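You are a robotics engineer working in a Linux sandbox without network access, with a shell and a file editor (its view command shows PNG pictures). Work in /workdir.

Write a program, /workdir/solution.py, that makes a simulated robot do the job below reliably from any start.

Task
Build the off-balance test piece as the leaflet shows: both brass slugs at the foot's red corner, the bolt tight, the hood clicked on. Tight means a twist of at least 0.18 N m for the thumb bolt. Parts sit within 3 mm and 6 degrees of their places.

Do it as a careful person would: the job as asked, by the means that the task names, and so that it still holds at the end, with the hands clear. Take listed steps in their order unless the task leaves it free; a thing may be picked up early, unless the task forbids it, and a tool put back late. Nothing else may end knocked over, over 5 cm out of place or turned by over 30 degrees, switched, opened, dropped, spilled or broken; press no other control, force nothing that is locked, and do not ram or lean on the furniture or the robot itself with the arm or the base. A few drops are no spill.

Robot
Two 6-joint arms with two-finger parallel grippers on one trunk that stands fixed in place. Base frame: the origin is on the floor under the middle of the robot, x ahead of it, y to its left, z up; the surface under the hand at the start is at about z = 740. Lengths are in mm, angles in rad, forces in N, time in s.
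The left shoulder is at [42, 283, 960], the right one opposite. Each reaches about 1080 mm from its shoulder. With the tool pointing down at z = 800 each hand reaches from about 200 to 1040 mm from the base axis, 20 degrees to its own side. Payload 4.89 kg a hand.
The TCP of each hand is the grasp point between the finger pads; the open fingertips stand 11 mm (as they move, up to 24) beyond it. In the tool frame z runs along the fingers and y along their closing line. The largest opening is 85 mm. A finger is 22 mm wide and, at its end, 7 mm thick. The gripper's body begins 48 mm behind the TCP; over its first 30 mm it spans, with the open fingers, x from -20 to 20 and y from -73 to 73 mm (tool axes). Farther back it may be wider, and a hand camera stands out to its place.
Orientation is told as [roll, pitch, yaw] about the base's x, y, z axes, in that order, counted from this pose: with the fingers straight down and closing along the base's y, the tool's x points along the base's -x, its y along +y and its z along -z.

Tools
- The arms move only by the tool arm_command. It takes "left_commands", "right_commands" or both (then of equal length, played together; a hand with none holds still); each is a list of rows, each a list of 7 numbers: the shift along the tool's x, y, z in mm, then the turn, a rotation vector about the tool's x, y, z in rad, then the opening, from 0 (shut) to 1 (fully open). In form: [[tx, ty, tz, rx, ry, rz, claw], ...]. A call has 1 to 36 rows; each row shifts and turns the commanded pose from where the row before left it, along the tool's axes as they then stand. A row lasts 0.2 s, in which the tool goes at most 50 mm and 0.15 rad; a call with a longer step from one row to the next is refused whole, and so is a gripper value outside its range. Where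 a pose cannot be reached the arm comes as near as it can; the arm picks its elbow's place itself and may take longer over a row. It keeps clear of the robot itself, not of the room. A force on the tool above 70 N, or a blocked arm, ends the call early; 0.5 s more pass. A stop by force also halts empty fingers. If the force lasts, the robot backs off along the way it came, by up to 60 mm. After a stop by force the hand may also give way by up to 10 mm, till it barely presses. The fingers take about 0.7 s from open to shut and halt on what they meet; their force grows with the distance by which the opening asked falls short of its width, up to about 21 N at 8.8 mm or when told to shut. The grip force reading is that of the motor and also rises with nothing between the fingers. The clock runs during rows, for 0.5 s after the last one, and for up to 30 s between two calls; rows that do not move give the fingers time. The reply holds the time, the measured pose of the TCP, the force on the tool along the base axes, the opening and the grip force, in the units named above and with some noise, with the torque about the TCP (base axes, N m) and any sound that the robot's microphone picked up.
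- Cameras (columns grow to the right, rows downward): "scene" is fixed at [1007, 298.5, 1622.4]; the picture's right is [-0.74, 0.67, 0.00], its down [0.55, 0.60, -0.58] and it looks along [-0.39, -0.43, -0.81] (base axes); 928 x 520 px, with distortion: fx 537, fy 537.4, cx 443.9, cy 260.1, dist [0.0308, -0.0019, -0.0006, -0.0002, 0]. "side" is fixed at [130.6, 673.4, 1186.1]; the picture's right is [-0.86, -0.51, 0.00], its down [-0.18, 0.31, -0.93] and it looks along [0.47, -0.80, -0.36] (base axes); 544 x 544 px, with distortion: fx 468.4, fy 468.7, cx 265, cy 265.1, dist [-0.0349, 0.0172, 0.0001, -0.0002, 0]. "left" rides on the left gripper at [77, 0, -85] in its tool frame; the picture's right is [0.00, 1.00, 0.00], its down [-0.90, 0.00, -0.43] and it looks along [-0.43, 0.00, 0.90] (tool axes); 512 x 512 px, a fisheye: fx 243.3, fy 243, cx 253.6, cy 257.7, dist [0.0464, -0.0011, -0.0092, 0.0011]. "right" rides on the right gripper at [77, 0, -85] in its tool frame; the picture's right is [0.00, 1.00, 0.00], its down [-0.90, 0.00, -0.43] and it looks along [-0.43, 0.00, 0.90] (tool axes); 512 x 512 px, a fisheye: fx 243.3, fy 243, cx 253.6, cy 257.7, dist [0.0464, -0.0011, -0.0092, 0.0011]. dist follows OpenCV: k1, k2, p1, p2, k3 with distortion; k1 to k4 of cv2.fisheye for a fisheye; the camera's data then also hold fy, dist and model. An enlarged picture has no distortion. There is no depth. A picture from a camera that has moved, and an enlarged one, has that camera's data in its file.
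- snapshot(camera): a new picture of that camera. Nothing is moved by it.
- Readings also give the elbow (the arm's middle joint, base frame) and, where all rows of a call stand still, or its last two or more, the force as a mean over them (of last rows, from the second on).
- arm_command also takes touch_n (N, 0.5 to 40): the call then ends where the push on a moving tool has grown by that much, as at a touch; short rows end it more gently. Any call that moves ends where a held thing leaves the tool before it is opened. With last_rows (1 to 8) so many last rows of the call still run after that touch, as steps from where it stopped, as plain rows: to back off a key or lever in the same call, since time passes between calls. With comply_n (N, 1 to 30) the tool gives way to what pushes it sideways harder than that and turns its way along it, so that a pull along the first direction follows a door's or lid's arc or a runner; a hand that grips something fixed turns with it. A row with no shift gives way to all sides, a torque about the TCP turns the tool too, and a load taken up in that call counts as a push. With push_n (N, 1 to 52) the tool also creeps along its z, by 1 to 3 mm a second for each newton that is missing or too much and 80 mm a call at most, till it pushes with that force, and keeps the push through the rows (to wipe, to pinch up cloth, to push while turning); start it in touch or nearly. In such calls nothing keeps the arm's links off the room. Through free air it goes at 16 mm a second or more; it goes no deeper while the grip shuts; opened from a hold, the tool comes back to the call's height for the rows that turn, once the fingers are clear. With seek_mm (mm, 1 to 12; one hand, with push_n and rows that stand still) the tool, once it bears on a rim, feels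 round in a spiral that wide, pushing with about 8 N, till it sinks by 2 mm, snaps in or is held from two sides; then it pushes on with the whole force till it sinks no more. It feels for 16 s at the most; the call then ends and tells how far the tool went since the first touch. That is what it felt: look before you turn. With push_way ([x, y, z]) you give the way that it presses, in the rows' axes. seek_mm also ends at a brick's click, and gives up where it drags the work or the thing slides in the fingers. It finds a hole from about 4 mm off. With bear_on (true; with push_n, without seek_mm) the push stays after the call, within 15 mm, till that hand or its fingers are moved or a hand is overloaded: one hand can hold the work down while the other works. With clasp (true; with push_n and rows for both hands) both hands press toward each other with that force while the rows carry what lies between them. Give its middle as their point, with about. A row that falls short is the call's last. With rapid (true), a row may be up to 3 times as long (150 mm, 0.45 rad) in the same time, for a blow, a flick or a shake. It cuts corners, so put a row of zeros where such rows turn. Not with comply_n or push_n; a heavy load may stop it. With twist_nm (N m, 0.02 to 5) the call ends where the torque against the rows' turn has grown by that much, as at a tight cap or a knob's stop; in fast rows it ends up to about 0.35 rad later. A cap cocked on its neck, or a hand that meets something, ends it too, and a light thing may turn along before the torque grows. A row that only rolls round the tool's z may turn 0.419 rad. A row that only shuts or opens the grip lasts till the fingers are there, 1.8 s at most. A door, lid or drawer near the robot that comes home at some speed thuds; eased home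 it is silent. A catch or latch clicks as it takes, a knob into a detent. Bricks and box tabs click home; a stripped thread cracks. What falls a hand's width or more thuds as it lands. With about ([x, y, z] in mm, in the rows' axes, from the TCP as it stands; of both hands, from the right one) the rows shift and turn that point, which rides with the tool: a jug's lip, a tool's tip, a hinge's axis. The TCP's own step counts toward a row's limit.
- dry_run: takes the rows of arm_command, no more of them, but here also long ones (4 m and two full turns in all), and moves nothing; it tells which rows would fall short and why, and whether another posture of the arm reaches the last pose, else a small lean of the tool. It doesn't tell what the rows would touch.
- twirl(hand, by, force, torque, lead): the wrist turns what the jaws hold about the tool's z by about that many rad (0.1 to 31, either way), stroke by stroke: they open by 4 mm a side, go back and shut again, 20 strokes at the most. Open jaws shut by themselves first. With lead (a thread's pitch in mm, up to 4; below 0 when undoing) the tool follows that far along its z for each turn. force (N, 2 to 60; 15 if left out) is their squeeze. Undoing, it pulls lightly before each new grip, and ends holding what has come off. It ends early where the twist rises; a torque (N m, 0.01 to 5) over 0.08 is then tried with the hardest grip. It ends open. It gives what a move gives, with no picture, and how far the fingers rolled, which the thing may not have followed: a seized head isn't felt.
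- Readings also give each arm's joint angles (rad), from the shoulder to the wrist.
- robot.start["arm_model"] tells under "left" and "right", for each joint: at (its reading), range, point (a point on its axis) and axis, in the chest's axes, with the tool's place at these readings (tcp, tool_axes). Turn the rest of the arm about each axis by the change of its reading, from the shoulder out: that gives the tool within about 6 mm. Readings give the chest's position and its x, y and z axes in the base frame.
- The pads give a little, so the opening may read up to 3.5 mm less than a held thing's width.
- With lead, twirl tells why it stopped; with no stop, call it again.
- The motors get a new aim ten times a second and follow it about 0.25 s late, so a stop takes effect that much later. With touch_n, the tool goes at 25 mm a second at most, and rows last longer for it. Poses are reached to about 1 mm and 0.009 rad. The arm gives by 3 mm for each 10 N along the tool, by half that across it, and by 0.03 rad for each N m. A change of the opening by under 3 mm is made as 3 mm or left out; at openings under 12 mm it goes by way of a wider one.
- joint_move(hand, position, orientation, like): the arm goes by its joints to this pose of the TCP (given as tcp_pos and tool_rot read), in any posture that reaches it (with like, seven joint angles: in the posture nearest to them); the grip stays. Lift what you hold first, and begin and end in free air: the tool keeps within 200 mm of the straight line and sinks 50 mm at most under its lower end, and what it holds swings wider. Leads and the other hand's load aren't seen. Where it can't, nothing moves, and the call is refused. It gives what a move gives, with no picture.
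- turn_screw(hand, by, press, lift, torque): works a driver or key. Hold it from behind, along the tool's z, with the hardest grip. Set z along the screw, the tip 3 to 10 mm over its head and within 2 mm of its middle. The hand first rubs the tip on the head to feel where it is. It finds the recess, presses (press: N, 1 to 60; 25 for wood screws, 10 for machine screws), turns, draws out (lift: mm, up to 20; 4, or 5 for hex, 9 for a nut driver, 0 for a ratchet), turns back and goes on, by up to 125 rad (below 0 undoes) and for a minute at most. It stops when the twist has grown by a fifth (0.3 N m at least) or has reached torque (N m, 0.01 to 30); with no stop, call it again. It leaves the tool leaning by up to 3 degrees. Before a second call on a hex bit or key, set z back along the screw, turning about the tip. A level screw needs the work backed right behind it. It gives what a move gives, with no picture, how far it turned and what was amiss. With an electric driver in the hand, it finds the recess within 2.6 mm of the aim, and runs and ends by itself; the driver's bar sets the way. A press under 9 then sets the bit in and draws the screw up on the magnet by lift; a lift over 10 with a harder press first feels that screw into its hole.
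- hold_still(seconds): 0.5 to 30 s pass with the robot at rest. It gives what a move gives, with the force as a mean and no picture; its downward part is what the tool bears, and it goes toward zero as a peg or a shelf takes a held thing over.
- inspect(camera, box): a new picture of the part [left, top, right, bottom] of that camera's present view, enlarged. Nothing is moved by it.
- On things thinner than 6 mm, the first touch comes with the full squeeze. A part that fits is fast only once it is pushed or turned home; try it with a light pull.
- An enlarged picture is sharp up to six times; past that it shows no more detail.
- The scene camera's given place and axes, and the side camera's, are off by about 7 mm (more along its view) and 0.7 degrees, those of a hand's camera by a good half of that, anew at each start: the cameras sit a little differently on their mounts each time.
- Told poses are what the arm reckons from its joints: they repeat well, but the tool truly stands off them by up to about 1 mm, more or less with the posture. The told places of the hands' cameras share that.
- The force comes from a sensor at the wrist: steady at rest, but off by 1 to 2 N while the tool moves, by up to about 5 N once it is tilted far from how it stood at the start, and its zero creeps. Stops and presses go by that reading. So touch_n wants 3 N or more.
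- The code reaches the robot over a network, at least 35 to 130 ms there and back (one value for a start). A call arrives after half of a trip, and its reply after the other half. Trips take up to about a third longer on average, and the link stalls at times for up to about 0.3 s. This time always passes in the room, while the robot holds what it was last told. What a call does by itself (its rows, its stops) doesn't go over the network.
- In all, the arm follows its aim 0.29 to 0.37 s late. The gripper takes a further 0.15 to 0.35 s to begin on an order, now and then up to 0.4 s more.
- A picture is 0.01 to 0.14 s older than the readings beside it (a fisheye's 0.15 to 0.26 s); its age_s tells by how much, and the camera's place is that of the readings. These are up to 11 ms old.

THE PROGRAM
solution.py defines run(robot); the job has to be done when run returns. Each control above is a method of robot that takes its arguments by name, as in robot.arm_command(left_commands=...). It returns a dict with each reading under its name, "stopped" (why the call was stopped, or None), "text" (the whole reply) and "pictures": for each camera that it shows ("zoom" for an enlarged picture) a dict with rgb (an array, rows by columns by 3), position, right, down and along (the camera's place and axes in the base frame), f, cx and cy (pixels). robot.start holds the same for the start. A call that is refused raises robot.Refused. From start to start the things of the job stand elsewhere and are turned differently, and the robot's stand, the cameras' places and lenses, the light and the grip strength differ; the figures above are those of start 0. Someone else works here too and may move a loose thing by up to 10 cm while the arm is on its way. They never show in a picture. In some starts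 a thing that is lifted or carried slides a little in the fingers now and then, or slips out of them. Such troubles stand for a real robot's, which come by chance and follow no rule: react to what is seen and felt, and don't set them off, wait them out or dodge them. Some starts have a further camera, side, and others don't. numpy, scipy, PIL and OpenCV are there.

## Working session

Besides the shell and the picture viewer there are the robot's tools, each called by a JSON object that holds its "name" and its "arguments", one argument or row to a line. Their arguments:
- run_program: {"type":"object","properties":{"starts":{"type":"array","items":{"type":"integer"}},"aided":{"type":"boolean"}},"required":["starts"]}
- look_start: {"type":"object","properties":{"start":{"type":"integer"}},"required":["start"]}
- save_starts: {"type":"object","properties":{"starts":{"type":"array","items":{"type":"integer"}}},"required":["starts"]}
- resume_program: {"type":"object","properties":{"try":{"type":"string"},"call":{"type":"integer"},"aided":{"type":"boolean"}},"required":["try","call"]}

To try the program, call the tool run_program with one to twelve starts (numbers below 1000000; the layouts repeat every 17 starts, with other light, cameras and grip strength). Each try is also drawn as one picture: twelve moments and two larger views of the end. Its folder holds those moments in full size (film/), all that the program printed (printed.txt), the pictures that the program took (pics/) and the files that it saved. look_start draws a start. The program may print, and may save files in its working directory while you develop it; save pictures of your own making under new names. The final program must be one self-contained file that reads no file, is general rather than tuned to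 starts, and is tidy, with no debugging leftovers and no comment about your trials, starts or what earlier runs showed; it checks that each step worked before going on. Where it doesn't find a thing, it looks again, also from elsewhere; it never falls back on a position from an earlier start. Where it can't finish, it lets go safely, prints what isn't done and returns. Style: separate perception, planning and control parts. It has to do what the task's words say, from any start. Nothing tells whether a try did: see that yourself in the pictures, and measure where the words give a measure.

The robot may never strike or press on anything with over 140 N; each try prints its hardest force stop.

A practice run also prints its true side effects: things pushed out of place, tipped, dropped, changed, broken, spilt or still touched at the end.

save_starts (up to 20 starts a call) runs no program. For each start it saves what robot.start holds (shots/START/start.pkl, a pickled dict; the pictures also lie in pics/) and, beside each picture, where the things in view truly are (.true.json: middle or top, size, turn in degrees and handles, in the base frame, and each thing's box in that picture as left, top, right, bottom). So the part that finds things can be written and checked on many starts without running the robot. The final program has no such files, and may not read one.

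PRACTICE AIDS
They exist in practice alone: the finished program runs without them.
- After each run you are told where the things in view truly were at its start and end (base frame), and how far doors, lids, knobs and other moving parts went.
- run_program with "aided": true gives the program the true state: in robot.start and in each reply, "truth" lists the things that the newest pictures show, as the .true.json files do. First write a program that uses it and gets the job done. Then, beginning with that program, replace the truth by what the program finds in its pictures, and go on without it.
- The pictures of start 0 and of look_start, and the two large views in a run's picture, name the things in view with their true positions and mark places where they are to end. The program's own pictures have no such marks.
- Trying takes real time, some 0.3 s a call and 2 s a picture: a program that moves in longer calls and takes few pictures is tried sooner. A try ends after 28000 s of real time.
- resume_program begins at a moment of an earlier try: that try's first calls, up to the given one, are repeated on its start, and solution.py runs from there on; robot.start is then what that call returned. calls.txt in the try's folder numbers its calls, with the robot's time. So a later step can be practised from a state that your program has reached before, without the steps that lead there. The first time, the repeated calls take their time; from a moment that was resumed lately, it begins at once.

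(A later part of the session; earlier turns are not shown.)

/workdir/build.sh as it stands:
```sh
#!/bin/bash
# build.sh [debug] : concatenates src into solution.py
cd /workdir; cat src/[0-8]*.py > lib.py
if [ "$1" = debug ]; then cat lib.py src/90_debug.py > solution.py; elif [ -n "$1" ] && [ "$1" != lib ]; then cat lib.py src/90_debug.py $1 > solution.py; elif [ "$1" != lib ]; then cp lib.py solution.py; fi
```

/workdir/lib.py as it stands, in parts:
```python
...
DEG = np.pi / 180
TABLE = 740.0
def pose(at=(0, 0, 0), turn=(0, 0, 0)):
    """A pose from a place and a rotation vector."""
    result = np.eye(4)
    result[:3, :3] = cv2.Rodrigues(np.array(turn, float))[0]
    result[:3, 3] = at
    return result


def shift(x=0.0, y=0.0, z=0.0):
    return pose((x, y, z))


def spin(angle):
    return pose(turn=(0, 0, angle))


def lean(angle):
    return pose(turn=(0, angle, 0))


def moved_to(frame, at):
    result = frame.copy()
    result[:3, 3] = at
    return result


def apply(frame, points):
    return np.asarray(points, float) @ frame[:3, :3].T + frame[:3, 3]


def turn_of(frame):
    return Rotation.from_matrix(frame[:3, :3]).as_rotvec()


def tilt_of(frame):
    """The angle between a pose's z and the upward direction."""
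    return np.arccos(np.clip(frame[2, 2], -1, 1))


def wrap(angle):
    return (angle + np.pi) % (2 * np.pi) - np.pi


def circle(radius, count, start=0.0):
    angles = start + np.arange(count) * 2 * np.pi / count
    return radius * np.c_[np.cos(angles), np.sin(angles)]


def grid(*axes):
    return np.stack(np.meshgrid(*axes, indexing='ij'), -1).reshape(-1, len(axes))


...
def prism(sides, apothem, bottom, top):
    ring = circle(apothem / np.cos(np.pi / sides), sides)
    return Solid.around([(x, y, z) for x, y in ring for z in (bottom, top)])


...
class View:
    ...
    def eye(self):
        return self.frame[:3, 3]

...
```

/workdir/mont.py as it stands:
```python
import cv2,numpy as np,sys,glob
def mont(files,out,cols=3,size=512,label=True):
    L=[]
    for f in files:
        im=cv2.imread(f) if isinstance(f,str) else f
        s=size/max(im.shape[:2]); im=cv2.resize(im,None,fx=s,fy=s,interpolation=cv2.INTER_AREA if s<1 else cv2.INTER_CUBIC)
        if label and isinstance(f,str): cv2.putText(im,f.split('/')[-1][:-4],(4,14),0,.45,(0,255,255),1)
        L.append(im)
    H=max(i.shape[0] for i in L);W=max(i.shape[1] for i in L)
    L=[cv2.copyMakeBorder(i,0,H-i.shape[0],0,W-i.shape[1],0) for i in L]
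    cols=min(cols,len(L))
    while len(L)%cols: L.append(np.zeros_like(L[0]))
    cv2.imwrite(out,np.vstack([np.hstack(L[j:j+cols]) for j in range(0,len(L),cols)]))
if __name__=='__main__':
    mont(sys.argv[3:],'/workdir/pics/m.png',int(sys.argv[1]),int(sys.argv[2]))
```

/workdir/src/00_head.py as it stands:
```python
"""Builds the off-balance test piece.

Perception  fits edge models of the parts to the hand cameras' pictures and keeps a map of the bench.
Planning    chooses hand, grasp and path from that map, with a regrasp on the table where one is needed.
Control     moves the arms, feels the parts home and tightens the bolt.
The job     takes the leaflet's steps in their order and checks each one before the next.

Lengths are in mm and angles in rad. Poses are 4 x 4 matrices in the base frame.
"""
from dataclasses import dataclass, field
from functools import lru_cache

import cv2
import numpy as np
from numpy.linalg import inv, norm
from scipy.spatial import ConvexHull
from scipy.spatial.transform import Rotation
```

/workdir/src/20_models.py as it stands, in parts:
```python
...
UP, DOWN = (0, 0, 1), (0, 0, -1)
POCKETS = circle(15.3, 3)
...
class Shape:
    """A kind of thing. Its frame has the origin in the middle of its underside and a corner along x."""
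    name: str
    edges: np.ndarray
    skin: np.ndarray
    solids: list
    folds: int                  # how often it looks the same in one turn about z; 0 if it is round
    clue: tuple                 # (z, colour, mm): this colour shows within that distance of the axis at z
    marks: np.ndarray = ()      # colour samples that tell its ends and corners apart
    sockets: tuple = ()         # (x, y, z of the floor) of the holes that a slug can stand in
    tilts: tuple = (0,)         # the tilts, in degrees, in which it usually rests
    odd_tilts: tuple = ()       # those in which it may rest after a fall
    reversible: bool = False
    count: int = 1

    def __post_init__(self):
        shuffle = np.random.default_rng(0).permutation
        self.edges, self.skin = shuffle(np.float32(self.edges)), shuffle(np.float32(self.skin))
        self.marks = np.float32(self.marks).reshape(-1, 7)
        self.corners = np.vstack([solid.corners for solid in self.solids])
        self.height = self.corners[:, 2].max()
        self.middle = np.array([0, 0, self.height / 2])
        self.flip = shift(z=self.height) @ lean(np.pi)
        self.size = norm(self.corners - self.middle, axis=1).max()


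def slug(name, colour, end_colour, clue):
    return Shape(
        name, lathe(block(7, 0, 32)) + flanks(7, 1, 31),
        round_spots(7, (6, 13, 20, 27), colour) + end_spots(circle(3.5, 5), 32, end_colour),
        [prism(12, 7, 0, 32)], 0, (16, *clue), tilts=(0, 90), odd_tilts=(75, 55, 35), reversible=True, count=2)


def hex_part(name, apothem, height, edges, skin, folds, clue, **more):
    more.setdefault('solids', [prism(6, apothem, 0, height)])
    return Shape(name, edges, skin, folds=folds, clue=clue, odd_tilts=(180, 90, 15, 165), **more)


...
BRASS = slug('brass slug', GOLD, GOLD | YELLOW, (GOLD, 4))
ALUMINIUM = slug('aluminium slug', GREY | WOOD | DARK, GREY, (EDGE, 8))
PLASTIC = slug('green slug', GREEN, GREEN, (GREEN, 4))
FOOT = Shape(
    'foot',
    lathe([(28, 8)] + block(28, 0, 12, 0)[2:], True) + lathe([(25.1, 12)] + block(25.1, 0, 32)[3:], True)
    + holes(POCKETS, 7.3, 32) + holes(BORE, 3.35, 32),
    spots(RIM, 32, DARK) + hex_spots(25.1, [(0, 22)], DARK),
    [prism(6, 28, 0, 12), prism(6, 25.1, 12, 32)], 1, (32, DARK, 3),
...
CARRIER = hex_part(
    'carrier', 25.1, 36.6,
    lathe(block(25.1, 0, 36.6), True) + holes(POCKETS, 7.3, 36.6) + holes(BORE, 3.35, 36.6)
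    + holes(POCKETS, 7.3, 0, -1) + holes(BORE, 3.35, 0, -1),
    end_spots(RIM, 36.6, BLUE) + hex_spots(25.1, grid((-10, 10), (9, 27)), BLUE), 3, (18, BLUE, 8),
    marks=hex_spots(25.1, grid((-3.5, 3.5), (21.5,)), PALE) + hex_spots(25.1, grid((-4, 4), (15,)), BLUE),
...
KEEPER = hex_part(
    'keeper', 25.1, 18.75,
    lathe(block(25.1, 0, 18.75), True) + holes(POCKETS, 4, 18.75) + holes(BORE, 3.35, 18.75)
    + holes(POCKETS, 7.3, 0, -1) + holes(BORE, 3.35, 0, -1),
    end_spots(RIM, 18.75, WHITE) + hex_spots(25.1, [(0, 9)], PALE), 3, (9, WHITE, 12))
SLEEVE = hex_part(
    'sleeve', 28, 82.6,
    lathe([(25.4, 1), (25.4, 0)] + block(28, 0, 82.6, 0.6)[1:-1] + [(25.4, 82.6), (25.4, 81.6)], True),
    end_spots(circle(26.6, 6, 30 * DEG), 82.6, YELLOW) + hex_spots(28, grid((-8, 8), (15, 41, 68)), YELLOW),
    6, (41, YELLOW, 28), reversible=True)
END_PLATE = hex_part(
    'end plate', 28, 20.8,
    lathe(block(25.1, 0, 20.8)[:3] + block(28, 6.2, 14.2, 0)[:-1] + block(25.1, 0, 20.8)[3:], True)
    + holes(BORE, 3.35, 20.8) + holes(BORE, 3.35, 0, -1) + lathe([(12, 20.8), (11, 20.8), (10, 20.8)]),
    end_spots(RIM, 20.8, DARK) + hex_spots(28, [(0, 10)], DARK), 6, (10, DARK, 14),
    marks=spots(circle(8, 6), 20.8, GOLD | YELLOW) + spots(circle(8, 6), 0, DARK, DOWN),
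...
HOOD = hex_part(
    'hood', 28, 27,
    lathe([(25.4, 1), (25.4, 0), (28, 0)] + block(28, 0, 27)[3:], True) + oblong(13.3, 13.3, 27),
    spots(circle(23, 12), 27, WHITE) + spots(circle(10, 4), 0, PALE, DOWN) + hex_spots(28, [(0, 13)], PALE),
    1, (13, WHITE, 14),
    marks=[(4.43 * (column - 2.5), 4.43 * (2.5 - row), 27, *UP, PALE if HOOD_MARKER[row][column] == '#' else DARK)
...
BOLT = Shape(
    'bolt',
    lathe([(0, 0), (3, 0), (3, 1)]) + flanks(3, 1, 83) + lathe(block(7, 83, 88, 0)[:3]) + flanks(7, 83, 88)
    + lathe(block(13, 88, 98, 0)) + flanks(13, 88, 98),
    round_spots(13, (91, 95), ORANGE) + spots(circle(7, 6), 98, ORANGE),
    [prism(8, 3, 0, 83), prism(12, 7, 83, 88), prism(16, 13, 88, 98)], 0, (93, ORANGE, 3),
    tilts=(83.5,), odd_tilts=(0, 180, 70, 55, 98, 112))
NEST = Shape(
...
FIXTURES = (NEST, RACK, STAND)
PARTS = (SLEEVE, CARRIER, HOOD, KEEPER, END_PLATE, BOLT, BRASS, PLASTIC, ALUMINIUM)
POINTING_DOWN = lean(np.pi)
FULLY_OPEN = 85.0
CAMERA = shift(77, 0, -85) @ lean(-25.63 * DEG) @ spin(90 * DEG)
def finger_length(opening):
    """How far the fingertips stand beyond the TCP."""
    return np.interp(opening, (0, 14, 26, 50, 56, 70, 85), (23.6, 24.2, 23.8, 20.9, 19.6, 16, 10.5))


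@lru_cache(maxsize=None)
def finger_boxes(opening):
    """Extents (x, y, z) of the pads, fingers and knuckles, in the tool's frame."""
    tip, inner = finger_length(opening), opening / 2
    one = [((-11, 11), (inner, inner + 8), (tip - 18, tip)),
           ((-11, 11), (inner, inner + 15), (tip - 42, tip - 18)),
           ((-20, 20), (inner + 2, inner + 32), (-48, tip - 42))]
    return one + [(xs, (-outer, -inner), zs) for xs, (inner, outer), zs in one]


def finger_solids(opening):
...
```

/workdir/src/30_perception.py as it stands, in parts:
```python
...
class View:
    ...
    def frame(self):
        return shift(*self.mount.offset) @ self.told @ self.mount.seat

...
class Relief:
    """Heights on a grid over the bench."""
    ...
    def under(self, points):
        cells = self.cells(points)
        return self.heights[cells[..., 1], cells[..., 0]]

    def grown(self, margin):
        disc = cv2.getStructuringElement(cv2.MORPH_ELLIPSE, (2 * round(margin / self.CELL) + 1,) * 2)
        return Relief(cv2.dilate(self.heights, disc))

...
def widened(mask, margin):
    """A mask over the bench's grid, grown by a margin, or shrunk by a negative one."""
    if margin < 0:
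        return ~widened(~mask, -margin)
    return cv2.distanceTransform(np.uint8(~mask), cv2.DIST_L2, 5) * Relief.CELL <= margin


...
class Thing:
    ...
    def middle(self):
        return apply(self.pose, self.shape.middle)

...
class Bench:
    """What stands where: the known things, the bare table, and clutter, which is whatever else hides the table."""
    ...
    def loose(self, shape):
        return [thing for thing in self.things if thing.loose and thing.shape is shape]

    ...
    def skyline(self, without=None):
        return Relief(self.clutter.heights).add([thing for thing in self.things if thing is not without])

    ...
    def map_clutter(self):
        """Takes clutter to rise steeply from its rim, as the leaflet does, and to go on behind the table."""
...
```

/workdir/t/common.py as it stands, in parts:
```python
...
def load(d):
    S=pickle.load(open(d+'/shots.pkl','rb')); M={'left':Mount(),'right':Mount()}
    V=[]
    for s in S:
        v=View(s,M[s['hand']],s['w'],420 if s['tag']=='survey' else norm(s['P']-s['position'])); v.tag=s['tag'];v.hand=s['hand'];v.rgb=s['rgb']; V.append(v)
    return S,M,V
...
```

```bash
cd /workdir; python - <<'E'
p='src/20_models.py'; s=open(p).read()
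s=s.replace("""    reversible: bool = False
    count: int = 1
""","""    hold: tuple = ()            # (z, width): where the pads take it, and how wide it is there
    reversible: bool = False
    count: int = 1
""")
s=s.replace("""[prism(12, 7, 0, 32)], 0, (16, *clue), tilts=(0, 90), odd_tilts=(75, 55, 35), reversible=True, count=2)""",
"""[prism(12, 7, 0, 32)], 0, (16, *clue), tilts=(0, 90), odd_tilts=(75, 55, 35), hold=(23.5, 14),
        reversible=True, count=2)""")
s=s.replace("""def hex_part(name, apothem, height, edges, skin, folds, clue, **more):""","""def hex_part(name, apothem, height, held_at, edges, skin, folds, clue, **more):""")
s=s.replace("""odd_tilts=(180, 90, 15, 165), **more)""","""odd_tilts=(180, 90, 15, 165),
                 hold=(held_at, 2 * apothem), **more)""")
s=s.replace("'carrier', 25.1, 36.6,","'carrier', 25.1, 36.6, 20,").replace("'keeper', 25.1, 18.75,","'keeper', 25.1, 18.75, 9,").replace("'sleeve', 28, 82.6,","'sleeve', 28, 82.6, 62,").replace("'end plate', 28, 20.8,","'end plate', 28, 20.8, 11.5,").replace("'hood', 28, 27,","'hood', 28, 27, 13.5,")
s=s.replace("odd_tilts=(0, 180, 70, 55, 98, 112))","odd_tilts=(0, 180, 70, 55, 98, 112), hold=(92.5, 26))")
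s+='''

@lru_cache(maxsize=None)
def hand_points(opening):
    """Points that fill the fingers, the gripper's body, the camera and the wrist, in the tool's frame."""
    body = [((-20, 20), (-73, 73), (-78, -48)), ((40, 110), (-30, 30), (-135, -72))]
    filled = [grid(*[np.linspace(low, high, 2 + int((high - low) / (4 if zs[1] > 8 else 12))) for low, high in (xs, ys, zs)])
              for xs, ys, zs in finger_boxes(opening) + body]
    return np.float32(np.vstack(filled + [[(x, y, z) for x, y in circle(45, 18) for z in range(-80, -240, -16)]]))
'''
open(p,'w').write(s)
E
cat > src/40_planning.py <<'E'


# ======================================================================================================================
# Planning
# ======================================================================================================================

STEEPEST = 62 * DEG     # the tool never leans farther than this
PAD_REACH = 4.0         # how far the fingertips go past the point that they hold
PLAY = 13.0             # how much wider than a part the fingers open


class Arm:
    """The kinematics of one arm, which keeps the posture that it starts in."""

    def __init__(self, side, start):
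        model = start['arm_model'][side]
        chest, self.tool = pose(start['chest position']), pose(model['tcp'])
        chest[:3, :3], self.tool[:3, :3] = np.transpose(start['chest axes']), np.transpose(model['tool_axes'])
        used = np.ptp(model['range'], axis=1) > 0
        self.home, self.ranges, points, axes = (np.array(model[key])[used] for key in ('at', 'range', 'point', 'axis'))
        self.tool, self.points = chest @ self.tool, apply(chest, points)
        self.axes = axes @ chest[:3, :3].T / norm(axes, axis=1)[:, None]
        self.sense = -np.sign(self.axes[-1] @ self.tool[:3, 2])
        self.side, self.outward = side, np.sign(self.points[0, 1])

    def forward(self, angles):
        """For sets of the first five angles: the tool's poses, and the joints' points and axes."""
        turns, shifts = np.tile(np.eye(3), (len(angles), 1, 1)), np.zeros((len(angles), 3))
        points, axes = [], []
        for point, axis, change in zip(self.points, self.axes, (angles - self.home[:5]).T):
            points.append(turns @ point + shifts)
            axes.append(turns @ axis)
            turns = turns @ Rotation.from_rotvec(change[:, None] * axis).as_matrix()
            shifts = points[-1] - turns @ point
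        tools = np.tile(np.eye(4), (len(angles), 1, 1))
        tools[:, :3] = turns @ self.tool[:3]
        tools[:, :3, 3] += shifts
        return tools, np.stack(points + [turns @ self.points[5] + shifts], 1), np.stack(axes, 1)

    def solve(self, goals):
        """For poses of the tool: the strain of reaching them (infinite if out of reach), the last joint's angle
        counted as a turn about the upward direction, and the points of the wrist's joints."""
        angles = np.tile(self.home[:5], (len(goals), 1))
        for _ in range(14):
            tools, points, axes = self.forward(angles)
            miss = np.c_[(goals - tools)[:, :3, 3], 300 * (goals - tools)[:, :3, 2]]
            rates = np.dstack([np.cross(axes, tools[:, None, :3, 3] - points[:, :5]),
                               300 * np.cross(axes, tools[:, None, :3, 2])])
            step = np.linalg.solve(rates @ rates.transpose(0, 2, 1) + 30 * np.eye(5), rates @ miss[..., None])[..., 0]
            angles += step / np.maximum(1, abs(step).max(1, keepdims=True) / 0.35)
            angles = angles.clip(self.ranges[:5, 0] + 0.2, self.ranges[:5, 1] - 0.2)
        along_x, along_y = np.einsum('nij,ni->jn', tools[:, :3, :2], goals[:, :3, 0])
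        twist = wrap(self.sense * self.home[5] - np.arctan2(along_y, along_x))
        inward = -self.outward * goals[:, 1, 3]
        strain = (3 * np.maximum(0, 0.9 - angles[:, 2]) + 2 * np.maximum(0, abs(twist) - 2.3) + 0.05 * twist ** 2
                  + np.maximum(0, inward + 100) / 400)
        reached = (norm(miss, axis=1) < 1) & (abs(twist) < self.ranges[5, 1] - 0.2) & (inward < 330)
        return np.where(reached, strain, np.inf), twist, points[:, 3:]


def raised(frames, height):
    return shift(z=height) @ frames


def withdrawn(tool, distance):
    """The tool moved upward within the plane of its pads, so that they slide clear of what is between them."""
    way = np.array(UP) - tool[2, 1] * tool[:3, 1]
    return pose(distance * way / norm(way)) @ tool


def clearance(frames, points, relief):
    """For each pose, how far the lowest of its points stays above a relief."""
    gaps = []
    for first in range(0, len(frames), 400):
        some = np.float32(frames[first:first + 400])
        placed = points @ some[:, :3, :3].transpose(0, 2, 1) + some[:, None, :3, 3]
        gaps.append((placed[..., 2] - relief.under(placed)).min(1))
    return np.concatenate(gaps)


class Space:
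    """The room that a skyline leaves for hand and wrist."""

    def __init__(self, skyline):
        self.tight, self.near, self.roomy, self.wide = (skyline.grown(margin) for margin in (2, 6, 14, 60))

    def cost(self, arm, tools, width=FULLY_OPEN):
        """How awkward it is to come down to each pose and to open or shut there; infinite if it cannot be done."""
        costs = (np.arccos(np.clip(-tools[:, 2, 2], -1, 1)) / STEEPEST) ** 2 * 6
        costs[(costs > 6) | (abs(tools[:, 2, 1]) > 0.3)] = np.inf
        points = np.unique(np.vstack([hand_points(round(width)), hand_points(round(min(width + PLAY, FULLY_OPEN)))]), axis=0)
        for relief, penalty in ((self.tight, np.inf), (self.near, 2), (self.roomy, 0.4)):
            if len(left := np.flatnonzero(np.isfinite(costs))):
                costs[left] += np.where(clearance(tools[left], points, relief) < 0.5, penalty, 0)
        for height in (0, 110):
            if len(left := np.flatnonzero(np.isfinite(costs))):
                strain, _, wrist = arm.solve(raised(tools[left], height))
                costs[left] += np.where((wrist[..., 2] - self.wide.under(wrist)).min(1) > 70, strain / 2, np.inf)
        return costs


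@dataclass(eq=False)
class Grasp:
    tool: np.ndarray        # the tool's pose in the part's frame
    width: float
    cost: float = 0.0       # 0 for the grasps that are sure enough to build a part in with


def grasp_at(shape, pitch, aside=0.0):
    """The plain grasp from above, pitched about the closing line and moved aside along the pads."""
    height, width = shape.hold
    tool = shift(z=height) @ lean(pitch) @ POINTING_DOWN @ shift(aside, 0, PAD_REACH - finger_length(width))
    return Grasp(tool, width, 1.5 * bool(aside) + 0.5 * (abs(pitch) > 31 * DEG and shape is not BOLT))


def grasps(shape):
    """The grasps across a part's sides, across its corners and over its ends, up to turns about its axis."""
    found = []
    for pitch, aside in grid(np.arange(-180, 180, 15) * DEG, (0, -7, 7)):
        plain = grasp_at(shape, pitch, aside)
        found.append(plain)
        if shape.folds:
            width = plain.width / np.cos(30 * DEG)
            longer = finger_length(plain.width) - finger_length(width)
            found.append(Grasp(spin(30 * DEG) @ plain.tool @ shift(z=longer), width, plain.cost + 2))
        if shape.height < 40 and round(pitch / DEG) % 90 == 0:
            tool = shift(z=shape.height / 2) @ spin(pitch) @ lean(np.pi / 2) @ spin(np.pi / 2)
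            found.append(Grasp(tool @ shift(aside, 0, PAD_REACH - finger_length(shape.height)), shape.height, 4 + abs(aside) / 5))
    return found


def equivalents(thing):
    """The poses that describe a thing equally well; a round one gets its y level."""
    placed = thing.pose
    if thing.shape.folds == 0 and abs(placed[2, 2]) < 0.99:
        placed = placed @ spin(np.arctan2(placed[2, 1], placed[2, 0]))
    return [placed] + [placed @ thing.shape.flip] * thing.shape.reversible


@dataclass(eq=False)
class Transfer:
    """One pick and place: the part's pose before and after, and how it is held."""
    arm: Arm
    start: np.ndarray
    goal: np.ndarray
    grasp: Grasp
    final: bool


class Planner:
    """Finds the best way to bring a thing to its target, or else to a better place and attitude on the table."""

    def __init__(self, bench, thing, tools):
        """`tools` tells for each arm where its tool is now."""
        self.bench, self.thing, self.shape, self.tools = bench, thing, thing.shape, tools
        self.space = Space(bench.skyline(without=thing))
        self.spins = np.array([spin(a) for a in np.arange(0, 360, 60 if self.shape.folds else 15) * DEG])

    def costs(self, arm, frames, options):
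        """The cost of each grasp (rows) on a part in each of some poses (columns)."""
        costs = np.full((len(options), len(frames)), np.inf)
        for width in {grasp.width for grasp in options}:
            rows = [k for k, grasp in enumerate(options) if grasp.width == width]
            tools = np.concatenate([frames @ options[k].tool for k in rows])
            costs[rows] = self.space.cost(arm, tools, width).reshape(len(rows), -1)
        return costs

    def picks(self, options):
        """Each way to pick the thing up: the arm, the thing's pose, the grasps, and their cost at each spin."""
        for arm, now in self.tools.items():
            for start in equivalents(self.thing):
                costs = self.costs(arm, start @ self.spins, options)
                for row, grasp in zip(costs, options):
                    tools = start @ self.spins @ grasp.tool
                    row += grasp.cost + 0.1 * norm(tools[:, :3, :3] - now[:3, :3], axis=(1, 2)) ** 0.5
                    row += 0.4 * (norm(tools[:, :3, 3] - now[:3, 3], axis=1) > 150)
                usable = np.flatnonzero(np.isfinite(costs).any(1))
                if len(usable):
                    yield arm, start, [options[k] for k in usable], costs[usable]

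    def cheapest(self, options, goals, extra, paired, final):
        """`paired` tells which spins of the grasp go with which goals; `extra` is what each goal costs as such."""
        best, least = None, np.inf
        for arm, start, usable, picking in self.picks(options):
            costs = picking[:, :, None] + (self.costs(arm, goals, usable) + extra)[:, None] + np.where(paired, 0, np.inf)
            row, turn, goal = np.unravel_index(costs.argmin(), costs.shape)
            if costs.min() < least:
                grasp = Grasp(self.spins[turn] @ usable[row].tool, usable[row].width)
                best, least = Transfer(arm, start, goals[goal] @ inv(self.spins[turn]), grasp, final), costs.min()
        return best

    def to_target(self, target):
        steps = np.arange(len(self.spins))
        paired = (steps[:, None] - steps) % (6 // self.shape.folds if self.shape.folds else 1) == 0
        options = [grasp for grasp in grasps(self.shape) if grasp.cost == 0]
        return self.cheapest(options, target @ self.spins, 0, paired, True)

    def free_places(self, count):
        """Places on the bare table, within easy reach, that are roomy and not far from the thing."""
        bare = widened(widened(self.bench.bare, 6), -6) & (self.space.tight.heights == TABLE)
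        room = Relief(cv2.distanceTransform(np.uint8(bare), cv2.DIST_L2, 5) * Relief.CELL)
        places = grid(np.arange(440, 800, 10), np.arange(-450, 451, 10))
        places = places[room.under(places) > self.shape.size + 15]
        costs = (norm(places - self.thing.middle[:2], axis=1) / 250
                 + np.maximum(0, self.shape.size + 70 - room.under(places)) / 12)
        places, chosen = places[np.argsort(costs)], []
        while len(places) and len(chosen) < count:
            chosen.append(places[0])
            places = places[norm(places - places[0], axis=1) > 100]
        return chosen

    def resting_goals(self, count):
        """Poses on free places, and for each what is then still to be done, as a cost."""
        if self.shape is BOLT:
            rests = [(lean(BOLT.tilts[0] * DEG) @ spin(angle), 0) for angle in (0, np.pi)]
        else:
            sides = self.spins @ spin(30 * DEG) if self.shape.folds else self.spins[::12]
            rests = [(pose(), 0)] + [(lean(np.pi / 2) @ side, 20) for side in sides]
            rests += [(lean(np.pi), 0 if self.shape.reversible else 40)]
        goals, extra = [], []
        for rank, place in enumerate(self.free_places(count)):
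            for turn, cost in rests:
                lowest = apply(turn, self.shape.corners)[:, 2].min()
                level = shift(*-apply(turn, self.shape.middle)[:2], TABLE - lowest) @ turn
                goals += [shift(*place) @ spin(heading) @ level for heading in np.arange(0, 360, 30) * DEG]
                extra += [cost + 0.7 * rank] * 12
        return np.array(goals), np.array(extra)

    def to_table(self):
        goals, extra = self.resting_goals(3)
        return self.cheapest(grasps(self.shape), goals, extra, True, False) if len(goals) else None


def swing_and_yaw(tool):
    """A tool's orientation as a lean, given as a rotation vector, that follows a turn about the upward direction."""
    axis = np.cross(DOWN, tool[:3, 2])
    swing = axis / np.sinc(np.arctan2(norm(axis), -tool[2, 2]) / np.pi)
    return swing, turn_of(pose(turn=-swing) @ tool @ POINTING_DOWN)[2]


def route(start, goal, wrist_turn, points, ceiling, pace):
    """Poses, about a row apart, between two poses, raised so that the tool's points stay over a relief.

    Of the two ways round, it takes the one that is nearer to the turn that the wrist has to make."""
    (swing_a, yaw_a), (swing_b, yaw_b) = swing_and_yaw(start), swing_and_yaw(goal)
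    turn = wrist_turn + wrap(yaw_b - yaw_a - wrist_turn)
    count = 2 + int(max(norm((goal - start)[:3, 3]) / pace, np.hypot(turn, norm(swing_b - swing_a)) / 0.135))
    poses = np.array([pose(start[:3, 3] + t * (goal - start)[:3, 3], swing_a + t * (swing_b - swing_a))
                      @ spin(yaw_a + t * turn) @ POINTING_DOWN for t in np.linspace(0, 1, count)])
    heights = maximum_filter1d(poses[:, 2, 3] - clearance(poses, points, ceiling), 5)
    heights = np.minimum(np.maximum.accumulate(heights), np.maximum.accumulate(heights[::-1])[::-1])
    poses[:, 2, 3] = np.maximum(poses[:, 2, 3], heights)
    return list(poses)


def viewpoint(point, yaw, pitch, distance):
    """The tool's pose that puts a point straight ahead of its camera."""
    turn = spin(yaw * DEG) @ lean(pitch * DEG) @ POINTING_DOWN
    return moved_to(turn, point - apply(turn @ CAMERA, (0, 0, distance)))
E
sed -i 's/^from scipy.spatial import ConvexHull/from scipy.ndimage import maximum_filter1d\nfrom scipy.spatial import ConvexHull/' src/00_head.py
cat > t/p1.py <<'E'
from common import *
SH={s.name:s for s in PARTS+FIXTURES+(FOOT,)}
ST=pickle.load(open('/workdir/shots/1/start.pkl','rb')); ARMS=[Arm(s,ST) for s in ('left','right')]
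def bench(n):
    bare,th=pickle.load(open('/workdir/t/bench%d.pkl'%n,'rb')); b=Bench(); b.bare=bare; b.things=[Thing(SH[k],p,l) for k,p,l in th]; b.map_clutter(); return b
SEQ=[(ALUMINIUM,(*POCKETS[1],14)),(ALUMINIUM,(*POCKETS[2],14)),(BRASS,(*POCKETS[0],14)),(CARRIER,(0,0,32)),(PLASTIC,(*POCKETS[1],50.6)),(PLASTIC,(*POCKETS[2],50.6)),(BRASS,(*POCKETS[0],50.6)),(KEEPER,(0,0,68.6)),(SLEEVE,(0,0,12)),(END_PLATE,(0,0,88.4)),(BOLT,(0,0,31)),(HOOD,(0,0,102.5))]
def desc(m):
    a,b=m.start@m.grasp.tool,m.goal@m.grasp.tool
    return '%s%s%.0f/%.0f(%.0f/%.0f)'%(m.arm.side[0],'' if m.final else '*w%.0f '%m.grasp.width,180-tilt_of(a)/DEG,180-tilt_of(b)/DEG,*(m.arm.solve(np.array([a,b]))[1]/DEG))
def carry(b,th,tg,tools):
    out=[]
    for k in range(4):
        P=Planner(b,th,tools); m=P.to_target(tg) or P.to_table()
        if m is None: out.append('NONE'); break
        out.append(desc(m)); th.pose=m.goal
        tools.update({a:shift(450,550*a.outward,1050)@POINTING_DOWN for a in ARMS}); tools[m.arm]=m.goal@m.grasp.tool
        if m.final: break
    return '>'.join(out)
if __name__=='__main__':
  for n in range(18,35):
    b=bench(n); foot=b.things[1]; out=[]; t0=time.time(); tools={a:shift(450,550*a.outward,1050)@POINTING_DOWN for a in ARMS}
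    for sh,at in SEQ:
        th=b.loose(sh)[0]; tg=foot.pose@shift(*at)
        out.append(sh.name[:3]+':'+carry(b,th,tg,tools)); th.pose=tg; th.loose=False
    print(n,'%.1f'%(time.time()-t0),' '.join(out))
E
./build.sh lib; export OMP_NUM_THREADS=1; python t/p1.py
```

```text
18 11.5 alu:l0/0(21/3) alu:l0/0(-13/19) bra:l0/0(-5/-55) car:l0/0(5/4) gre:r0/0(-26/-4) gre:l0/0(19/19) bra:r0/0(-31/73) kee:l0/0(30/4) sle:r*w56 0/0(20/-13)>r*w56 0/0(-13/-13)>r*w56 0/0(-13/-13)>r*w56 0/0(-13/-13) end:r0/0(-8/12) bol:r*w26 6/6(-56/12)>r38/45(13/-19) hoo:r0/0(-16/72)
19 12.8 alu:r0/0(-42/-1) alu:r2/0(53/-2) bra:r0/0(-10/76) car:r0/0(4/15) gre:r0/0(3/-1) gre:r0/0(-16/-2) bra:r0/0(-8/76) kee:r0/0(29/-45) sle:r*w56 0/0(-44/12)>l*w56 0/0(5/5)>l*w56 0/0(5/5)>l*w56 0/0(5/5) end:r0/0(31/15) bol:r39/45(-22/-0) hoo:r0/0(-35/75)
20 11.4 alu:l4/0(13/2) alu:l2/0(-20/18) bra:l0/0(13/-56) car:l0/0(14/3) gre:l0/0(-11/2) gre:l*w14 45/45(102/41)>l0/0(14/18) bra:l0/0(-6/-56) kee:l0/0(7/3) sle:r*w56 0/0(7/4)>r*w56 0/0(4/4)>r*w56 0/0(4/4)>r*w56 0/0(4/4) end:r0/0(-28/6) bol:r39/45(-3/-22) hoo:r0/0(-4/6)
21 13.9 alu:l0/0(5/4) alu:l0/0(-12/19) bra:l0/0(-3/-69) car:l0/0(-31/-10) gre:l0/0(-0/4) gre:l0/0(-4/19) bra:l0/0(22/-69) kee:l0/0(-86/-10) sle:r*w56 0/0(2/5)>r*w56 0/0(5/5)>r*w56 0/0(5/5)>r*w56 0/0(5/5) end:r0/0(9/3) bol:l39/45(-51/58) hoo:r0/0(-10/123)
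22 9.4 alu:l0/0(-3/7) alu:l0/0(-8/8) bra:l0/0(-4/-66) car:l0/0(-65/-7) gre:l0/0(-14/7) gre:l0/0(-4/8) bra:l0/0(5/-66) kee:l0/0(4/-7) sle:r*w56 0/0(13/-15)>r*w56 0/0(-15/-15)>r*w56 0/0(-15/-15)>r*w56 0/0(-15/-15) end:r0/0(4/7) bol:r39/45(-54/21) hoo:r0/0(44/7)
23 14.9 alu:l0/0(16/7) alu:l0/0(-8/8) bra:l0/0(-12/-66) car:l0/0(-19/-7) gre:l0/0(-46/7) gre:l1/0(-4/8) bra:l0/0(3/-66) kee:l0/0(-0/-7) sle:r*w56 0/0(13/15)>r*w56 0/0(15/15)>r*w56 0/0(15/15)>r*w56 0/0(15/15) end:l0/0(22/-7) bol:r*w26 16/7(-55/-2)>r38/45(-1/21) hoo:r0/0(44/7)
24 9.6 alu:l0/0(21/1) alu:r0/0(-19/-3) bra:l0/0(16/-57) car:r0/0(9/-47) gre:r0/0(-56/-3) gre:l3/0(16/17) bra:r0/0(-32/74) kee:r0/0(-4/13) sle:r*w56 0/0(2/14)>r*w56 0/0(14/14)>r*w56 0/0(14/14)>r*w56 0/0(14/14) end:r0/0(-7/13) bol:r39/45(-20/-2) hoo:r0/0(3/73)
25 10.3 alu:l0/0(9/-4) alu:l0/0(-4/12) bra:l0/0(-11/-62) car:l0/0(-24/-3) gre:l0/0(-10/-4) gre:l0/0(-21/12) bra:l0/0(21/-62) kee:l0/0(-8/-3) sle:r*w56 0/0(4/14)>r*w56 0/0(14/14)>r*w56 0/0(14/14)>r*w56 0/0(14/14) end:r0/0(-40/3) bol:r*w26 7/6(36/-1)>r38/45(-0/18) hoo:r0/0(-1/-57)
26 9.8 alu:r0/0(-36/-2) alu:l0/0(17/17) bra:r0/0(-24/74) car:r0/0(41/-47) gre:r0/0(-62/-2) gre:r0/0(-9/-3) bra:l0/0(12/-57) kee:l0/0(6/2) sle:r*w56 0/0(-19/12)>r*w56 0/0(12/12)>r*w56 0/0(12/12)>r*w56 0/0(12/12) end:r0/0(-56/13) bol:r39/45(-48/-2) hoo:r0/0(-42/13)
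27 10.0 alu:r0/0(-19/3) alu:r0/0(-11/2) bra:l0/0(13/-56) car:r0/0(-15/18) gre:r0/0(4/3) gre:r0/0(2/2) bra:r0/0(73/79) kee:r15/15(25/-45) sle:r*w56 0/0(18/-7)>r*w56 0/0(-7/-7)>r*w56 0/0(-7/-7)>r*w56 0/0(-7/-7) end:r0/0(9/18) bol:r*w26 6/6(93/3)>r38/45(2/3) hoo:r0/0(88/-42)
28 15.3 alu:l0/0(4/-6) alu:l0/0(-11/10) bra:l1/0(-8/-64) car:l0/0(6/-5) gre:l0/0(-15/-6) gre:l0/0(-23/10) bra:l0/0(16/-64) kee:l15/15(24/-5) sle:r*w56 0/0(-17/-2)>r*w56 0/0(-2/-2)>r*w56 0/0(-2/-2)>r*w56 0/0(-2/-2) end:r0/0(22/5) bol:r*w26 9/8(3/16)>r38/45(19/-48) hoo:r0/0(-61/5)
29 12.9 alu:l0/0(10/1) alu:r0/0(-24/-11) bra:l0/0(9/-57) car:r0/0(-29/5) gre:l0/0(12/1) gre:l*w14 1/0(-65/1)>l*w14 45/45(1/-71)>l0/0(-14/17) bra:r0/0(-21/66) kee:l0/0(19/2) sle:r*w56 0/0(3/8)>r*w56 0/0(8/8)>r*w56 0/0(8/8)>r*w56 0/0(8/8) end:r0/0(38/5) bol:NONE hoo:r0/0(14/5)
30 10.8 alu:l0/0(21/-1) alu:l3/0(-16/15) bra:l0/0(1/-59) car:r0/0(-15/-53) gre:r0/0(-63/7) gre:l0/0(14/15) bra:r0/0(-34/68) kee:r0/0(58/7) sle:r*w56 0/0(25/7)>r*w56 0/0(7/7)>r*w56 0/0(7/7)>r*w56 0/0(7/7) end:r0/0(-3/7) bol:r39/45(40/23) hoo:r0/0(6/67)
31 13.1 alu:r0/0(-42/3) alu:r0/0(-11/2) bra:l0/0(-18/-56) car:r0/0(-30/-42) gre:r0/0(-59/3) gre:r0/0(-7/2) bra:r0/0(-9/79) kee:r15/15(12/-45) sle:r*w56 0/0(-2/-4)>r*w56 0/0(-4/-4)>r*w56 0/0(-4/-4)>r*w56 0/0(-4/-4) end:r0/0(-57/18) bol:r39/45(39/-36) hoo:r0/0(47/-102)
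32 9.8 alu:l0/0(32/-5) alu:l0/0(-23/11) bra:l0/0(-12/-62) car:r0/0(-38/3) gre:l0/0(12/-5) gre:l2/0(-18/11) bra:l0/0(11/-62) kee:l0/0(-81/-4) sle:r*w56 0/0(8/-13)>r*w56 0/0(-13/-13)>r*w56 0/0(-13/-13)>r*w56 0/0(-13/-13) end:r0/0(-21/3) bol:r39/45(17/18) hoo:r0/0(53/3)
33 11.2 alu:l*w14 15/15(1/2)>l0/0(2/-1) alu:l0/0(10/15) bra:l0/0(-5/-59) car:r0/0(5/14) gre:r0/0(9/-1) gre:l0/0(-15/15) bra:r0/0(-21/75) kee:r0/0(26/-46) sle:r*w56 0/0(9/-11)>r*w56 0/0(-11/-11)>r*w56 0/0(-11/-11)>r*w56 0/0(-11/-11) end:r0/0(-24/14) bol:r39/45(-75/-1) hoo:r0/0(63/-46)
34 10.8 alu:l0/0(7/5) alu:l0/0(-2/6) bra:l0/0(10/-68) car:r0/0(12/1) gre:l0/0(13/5) gre:l0/0(60/6) bra:l0/0(-13/-68) kee:l0/0(-36/-9) sle:r*w56 0/0(-26/11)>r*w56 0/0(11/11)>r*w56 0/0(11/11)>r*w56 0/0(11/11) end:r0/0(-28/1) bol:r*w26 6/6(-71/4)>r38/45(5/-52) hoo:r0/0(-35/61)
```

```bash
cd /workdir; python - <<'E'
p='src/40_planning.py'; s=open(p).read()
s=s.replace("self.tight, self.near, self.roomy, self.wide = (skyline.grown(margin) for margin in (2, 6, 14, 60))","self.tight, self.near, self.roomy, self.wide = (skyline.grown(margin) for margin in (0, 4, 12, 60))")
open(p,'w').write(s)
E
./build.sh lib; cat > t/p2.py <<'E'
from p1 import *
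ims=[]
for n,sh in ((18,BOLT),(23,BOLT),(29,BOLT),(33,ALUMINIUM),(29,PLASTIC),(34,BOLT)):
    b=bench(n); tools={a:shift(450,550*a.outward,1050)@POINTING_DOWN for a in ARMS}
    for th in b.loose(sh):
        P=Planner(b,th,tools); print(n,sh.name,th.middle,th.pose[:3,2],th.pose[2,3])
        if sh is BOLT:
          st=equivalents(th)[0]
          for pitch in (-60,-45,45,60):
            g=grasp_at(sh,pitch*DEG); T=st@P.spins[::12]@g.tool
            print('  ',pitch,[round(180-tilt_of(t)/DEG) for t in T],clearance(T,hand_points(39),P.space.tight),[P.space.cost(a,T,26) for a in ARMS],[a.solve(T)[1]/DEG for a in ARMS])
    h=b.skyline().heights; im=cv2.applyColorMap(np.uint8(((h-740)*2+(h>740)*40).clip(0,255)),cv2.COLORMAP_JET); im[(h<=740)&b.bare]=128; ims.append(im[::-1,::-1][100:500,150:750].copy())
mont(ims,'pics/m.png',3,600)
E
python t/p2.py
```

```text
18 bolt [ 723.47 -351.38  748.77] [-0.48  0.87  0.11] 743.2268714952241
   -60 [144, 24] [-209.05  -14.7 ] [array([inf, inf]), array([inf, inf])] [array([  8.5 , 158.84]), array([ 58.5 , 114.35])]
   -45 [129, 39] [-194.15  -28.29] [array([inf, inf]), array([inf, inf])] [array([  9.17, 160.37]), array([ 52.  , 111.75])]
   45 [39, 129] [ -28.29 -173.29] [array([inf, inf]), array([inf, inf])] [array([ -19.63, -170.83]), array([ -68.25, -128.  ])]
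   60 [24, 144] [ -14.7  -209.05] [array([inf, inf]), array([inf, inf])] [array([ -21.16, -171.5 ]), array([ -65.65, -121.5 ])]
23 bolt [838.25  -4.61 748.77] [ 0.77 -0.63  0.11] 743.2263937141194
   -60 [144, 24] [-370.98    7.08] [array([inf, inf]), array([inf, inf])] [array([-162.8 ,  -89.03]), array([-132.98,  -42.51])]
   -45 [129, 39] [-398.36  -35.43] [array([inf, inf]), array([inf, inf])] [array([-158.74,  -91.91]), array([-127.91,  -13.8 ])]
   45 [39, 129] [-160.43 -398.36] [array([inf, inf]), array([inf, inf])] [array([88.09, 21.26]), array([166.2 ,  52.09])]
   60 [24, 144] [ -89.18 -370.98] [array([inf, inf]), array([inf, inf])] [array([90.97, 17.2 ]), array([137.49,  47.02])]
29 bolt [ 703.98 -249.09  751.35] [-0.98  0.19  0.12] 745.3979672055392
   -60 [143, 23] [-274.26  -30.6 ] [array([inf, inf]), array([inf, inf])] [array([ -21.08, -150.3 ]), array([-13.46, 163.4 ])]
   -45 [128, 38] [-243.29  -32.54] [array([inf, inf]), array([inf, inf])] [array([ -18.64, -151.89]), array([ -9.18, 163.86])]
   45 [38, 128] [ -61.4  -243.29] [array([inf, inf]), array([inf, inf])] [array([ 28.11, 161.36]), array([-16.14, 170.82])]
   60 [23, 143] [ -30.6  -274.26] [array([inf, inf]), array([inf, inf])] [array([ 29.7 , 158.92]), array([-16.6 , 166.54])]
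33 aluminium slug [888.17  45.94 756.  ] [-0.  0.  1.] 739.9993884070466
33 aluminium slug [673.29 181.83 756.  ] [-0. -0.  1.] 739.9993623852063
29 green slug [451.95 196.53 756.  ] [-0.  0.  1.] 739.9998130601156
29 green slug [562.98  24.21 745.11] [0.01 1.   0.01] 744.9171156947034
34 bolt [793.64 -41.4  748.77] [-0.61  0.78  0.11] 743.2262421262303
   -60 [144, 24] [-233.67    7.08] [array([ inf, 2.01]), array([ inf, 1.26])] [array([ 30.16, 147.95]), array([ 24.88, 100.81])]
   -45 [129, 39] [-205.29    4.95] [array([ inf, 3.51]), array([ inf, 2.71])] [array([ 27.13, 149.32]), array([ 3.42, 97.37])]
   45 [39, 129] [   1.5  -205.29] [array([4.97,  inf]), array([5.07,  inf])] [array([ -30.68, -152.87]), array([ -82.63, -176.58])]
   60 [24, 144] [   7.08 -233.67] [array([1.13,  inf]), array([1.2, inf])] [array([ -32.05, -149.84]), array([ -79.19, -155.12])]
```

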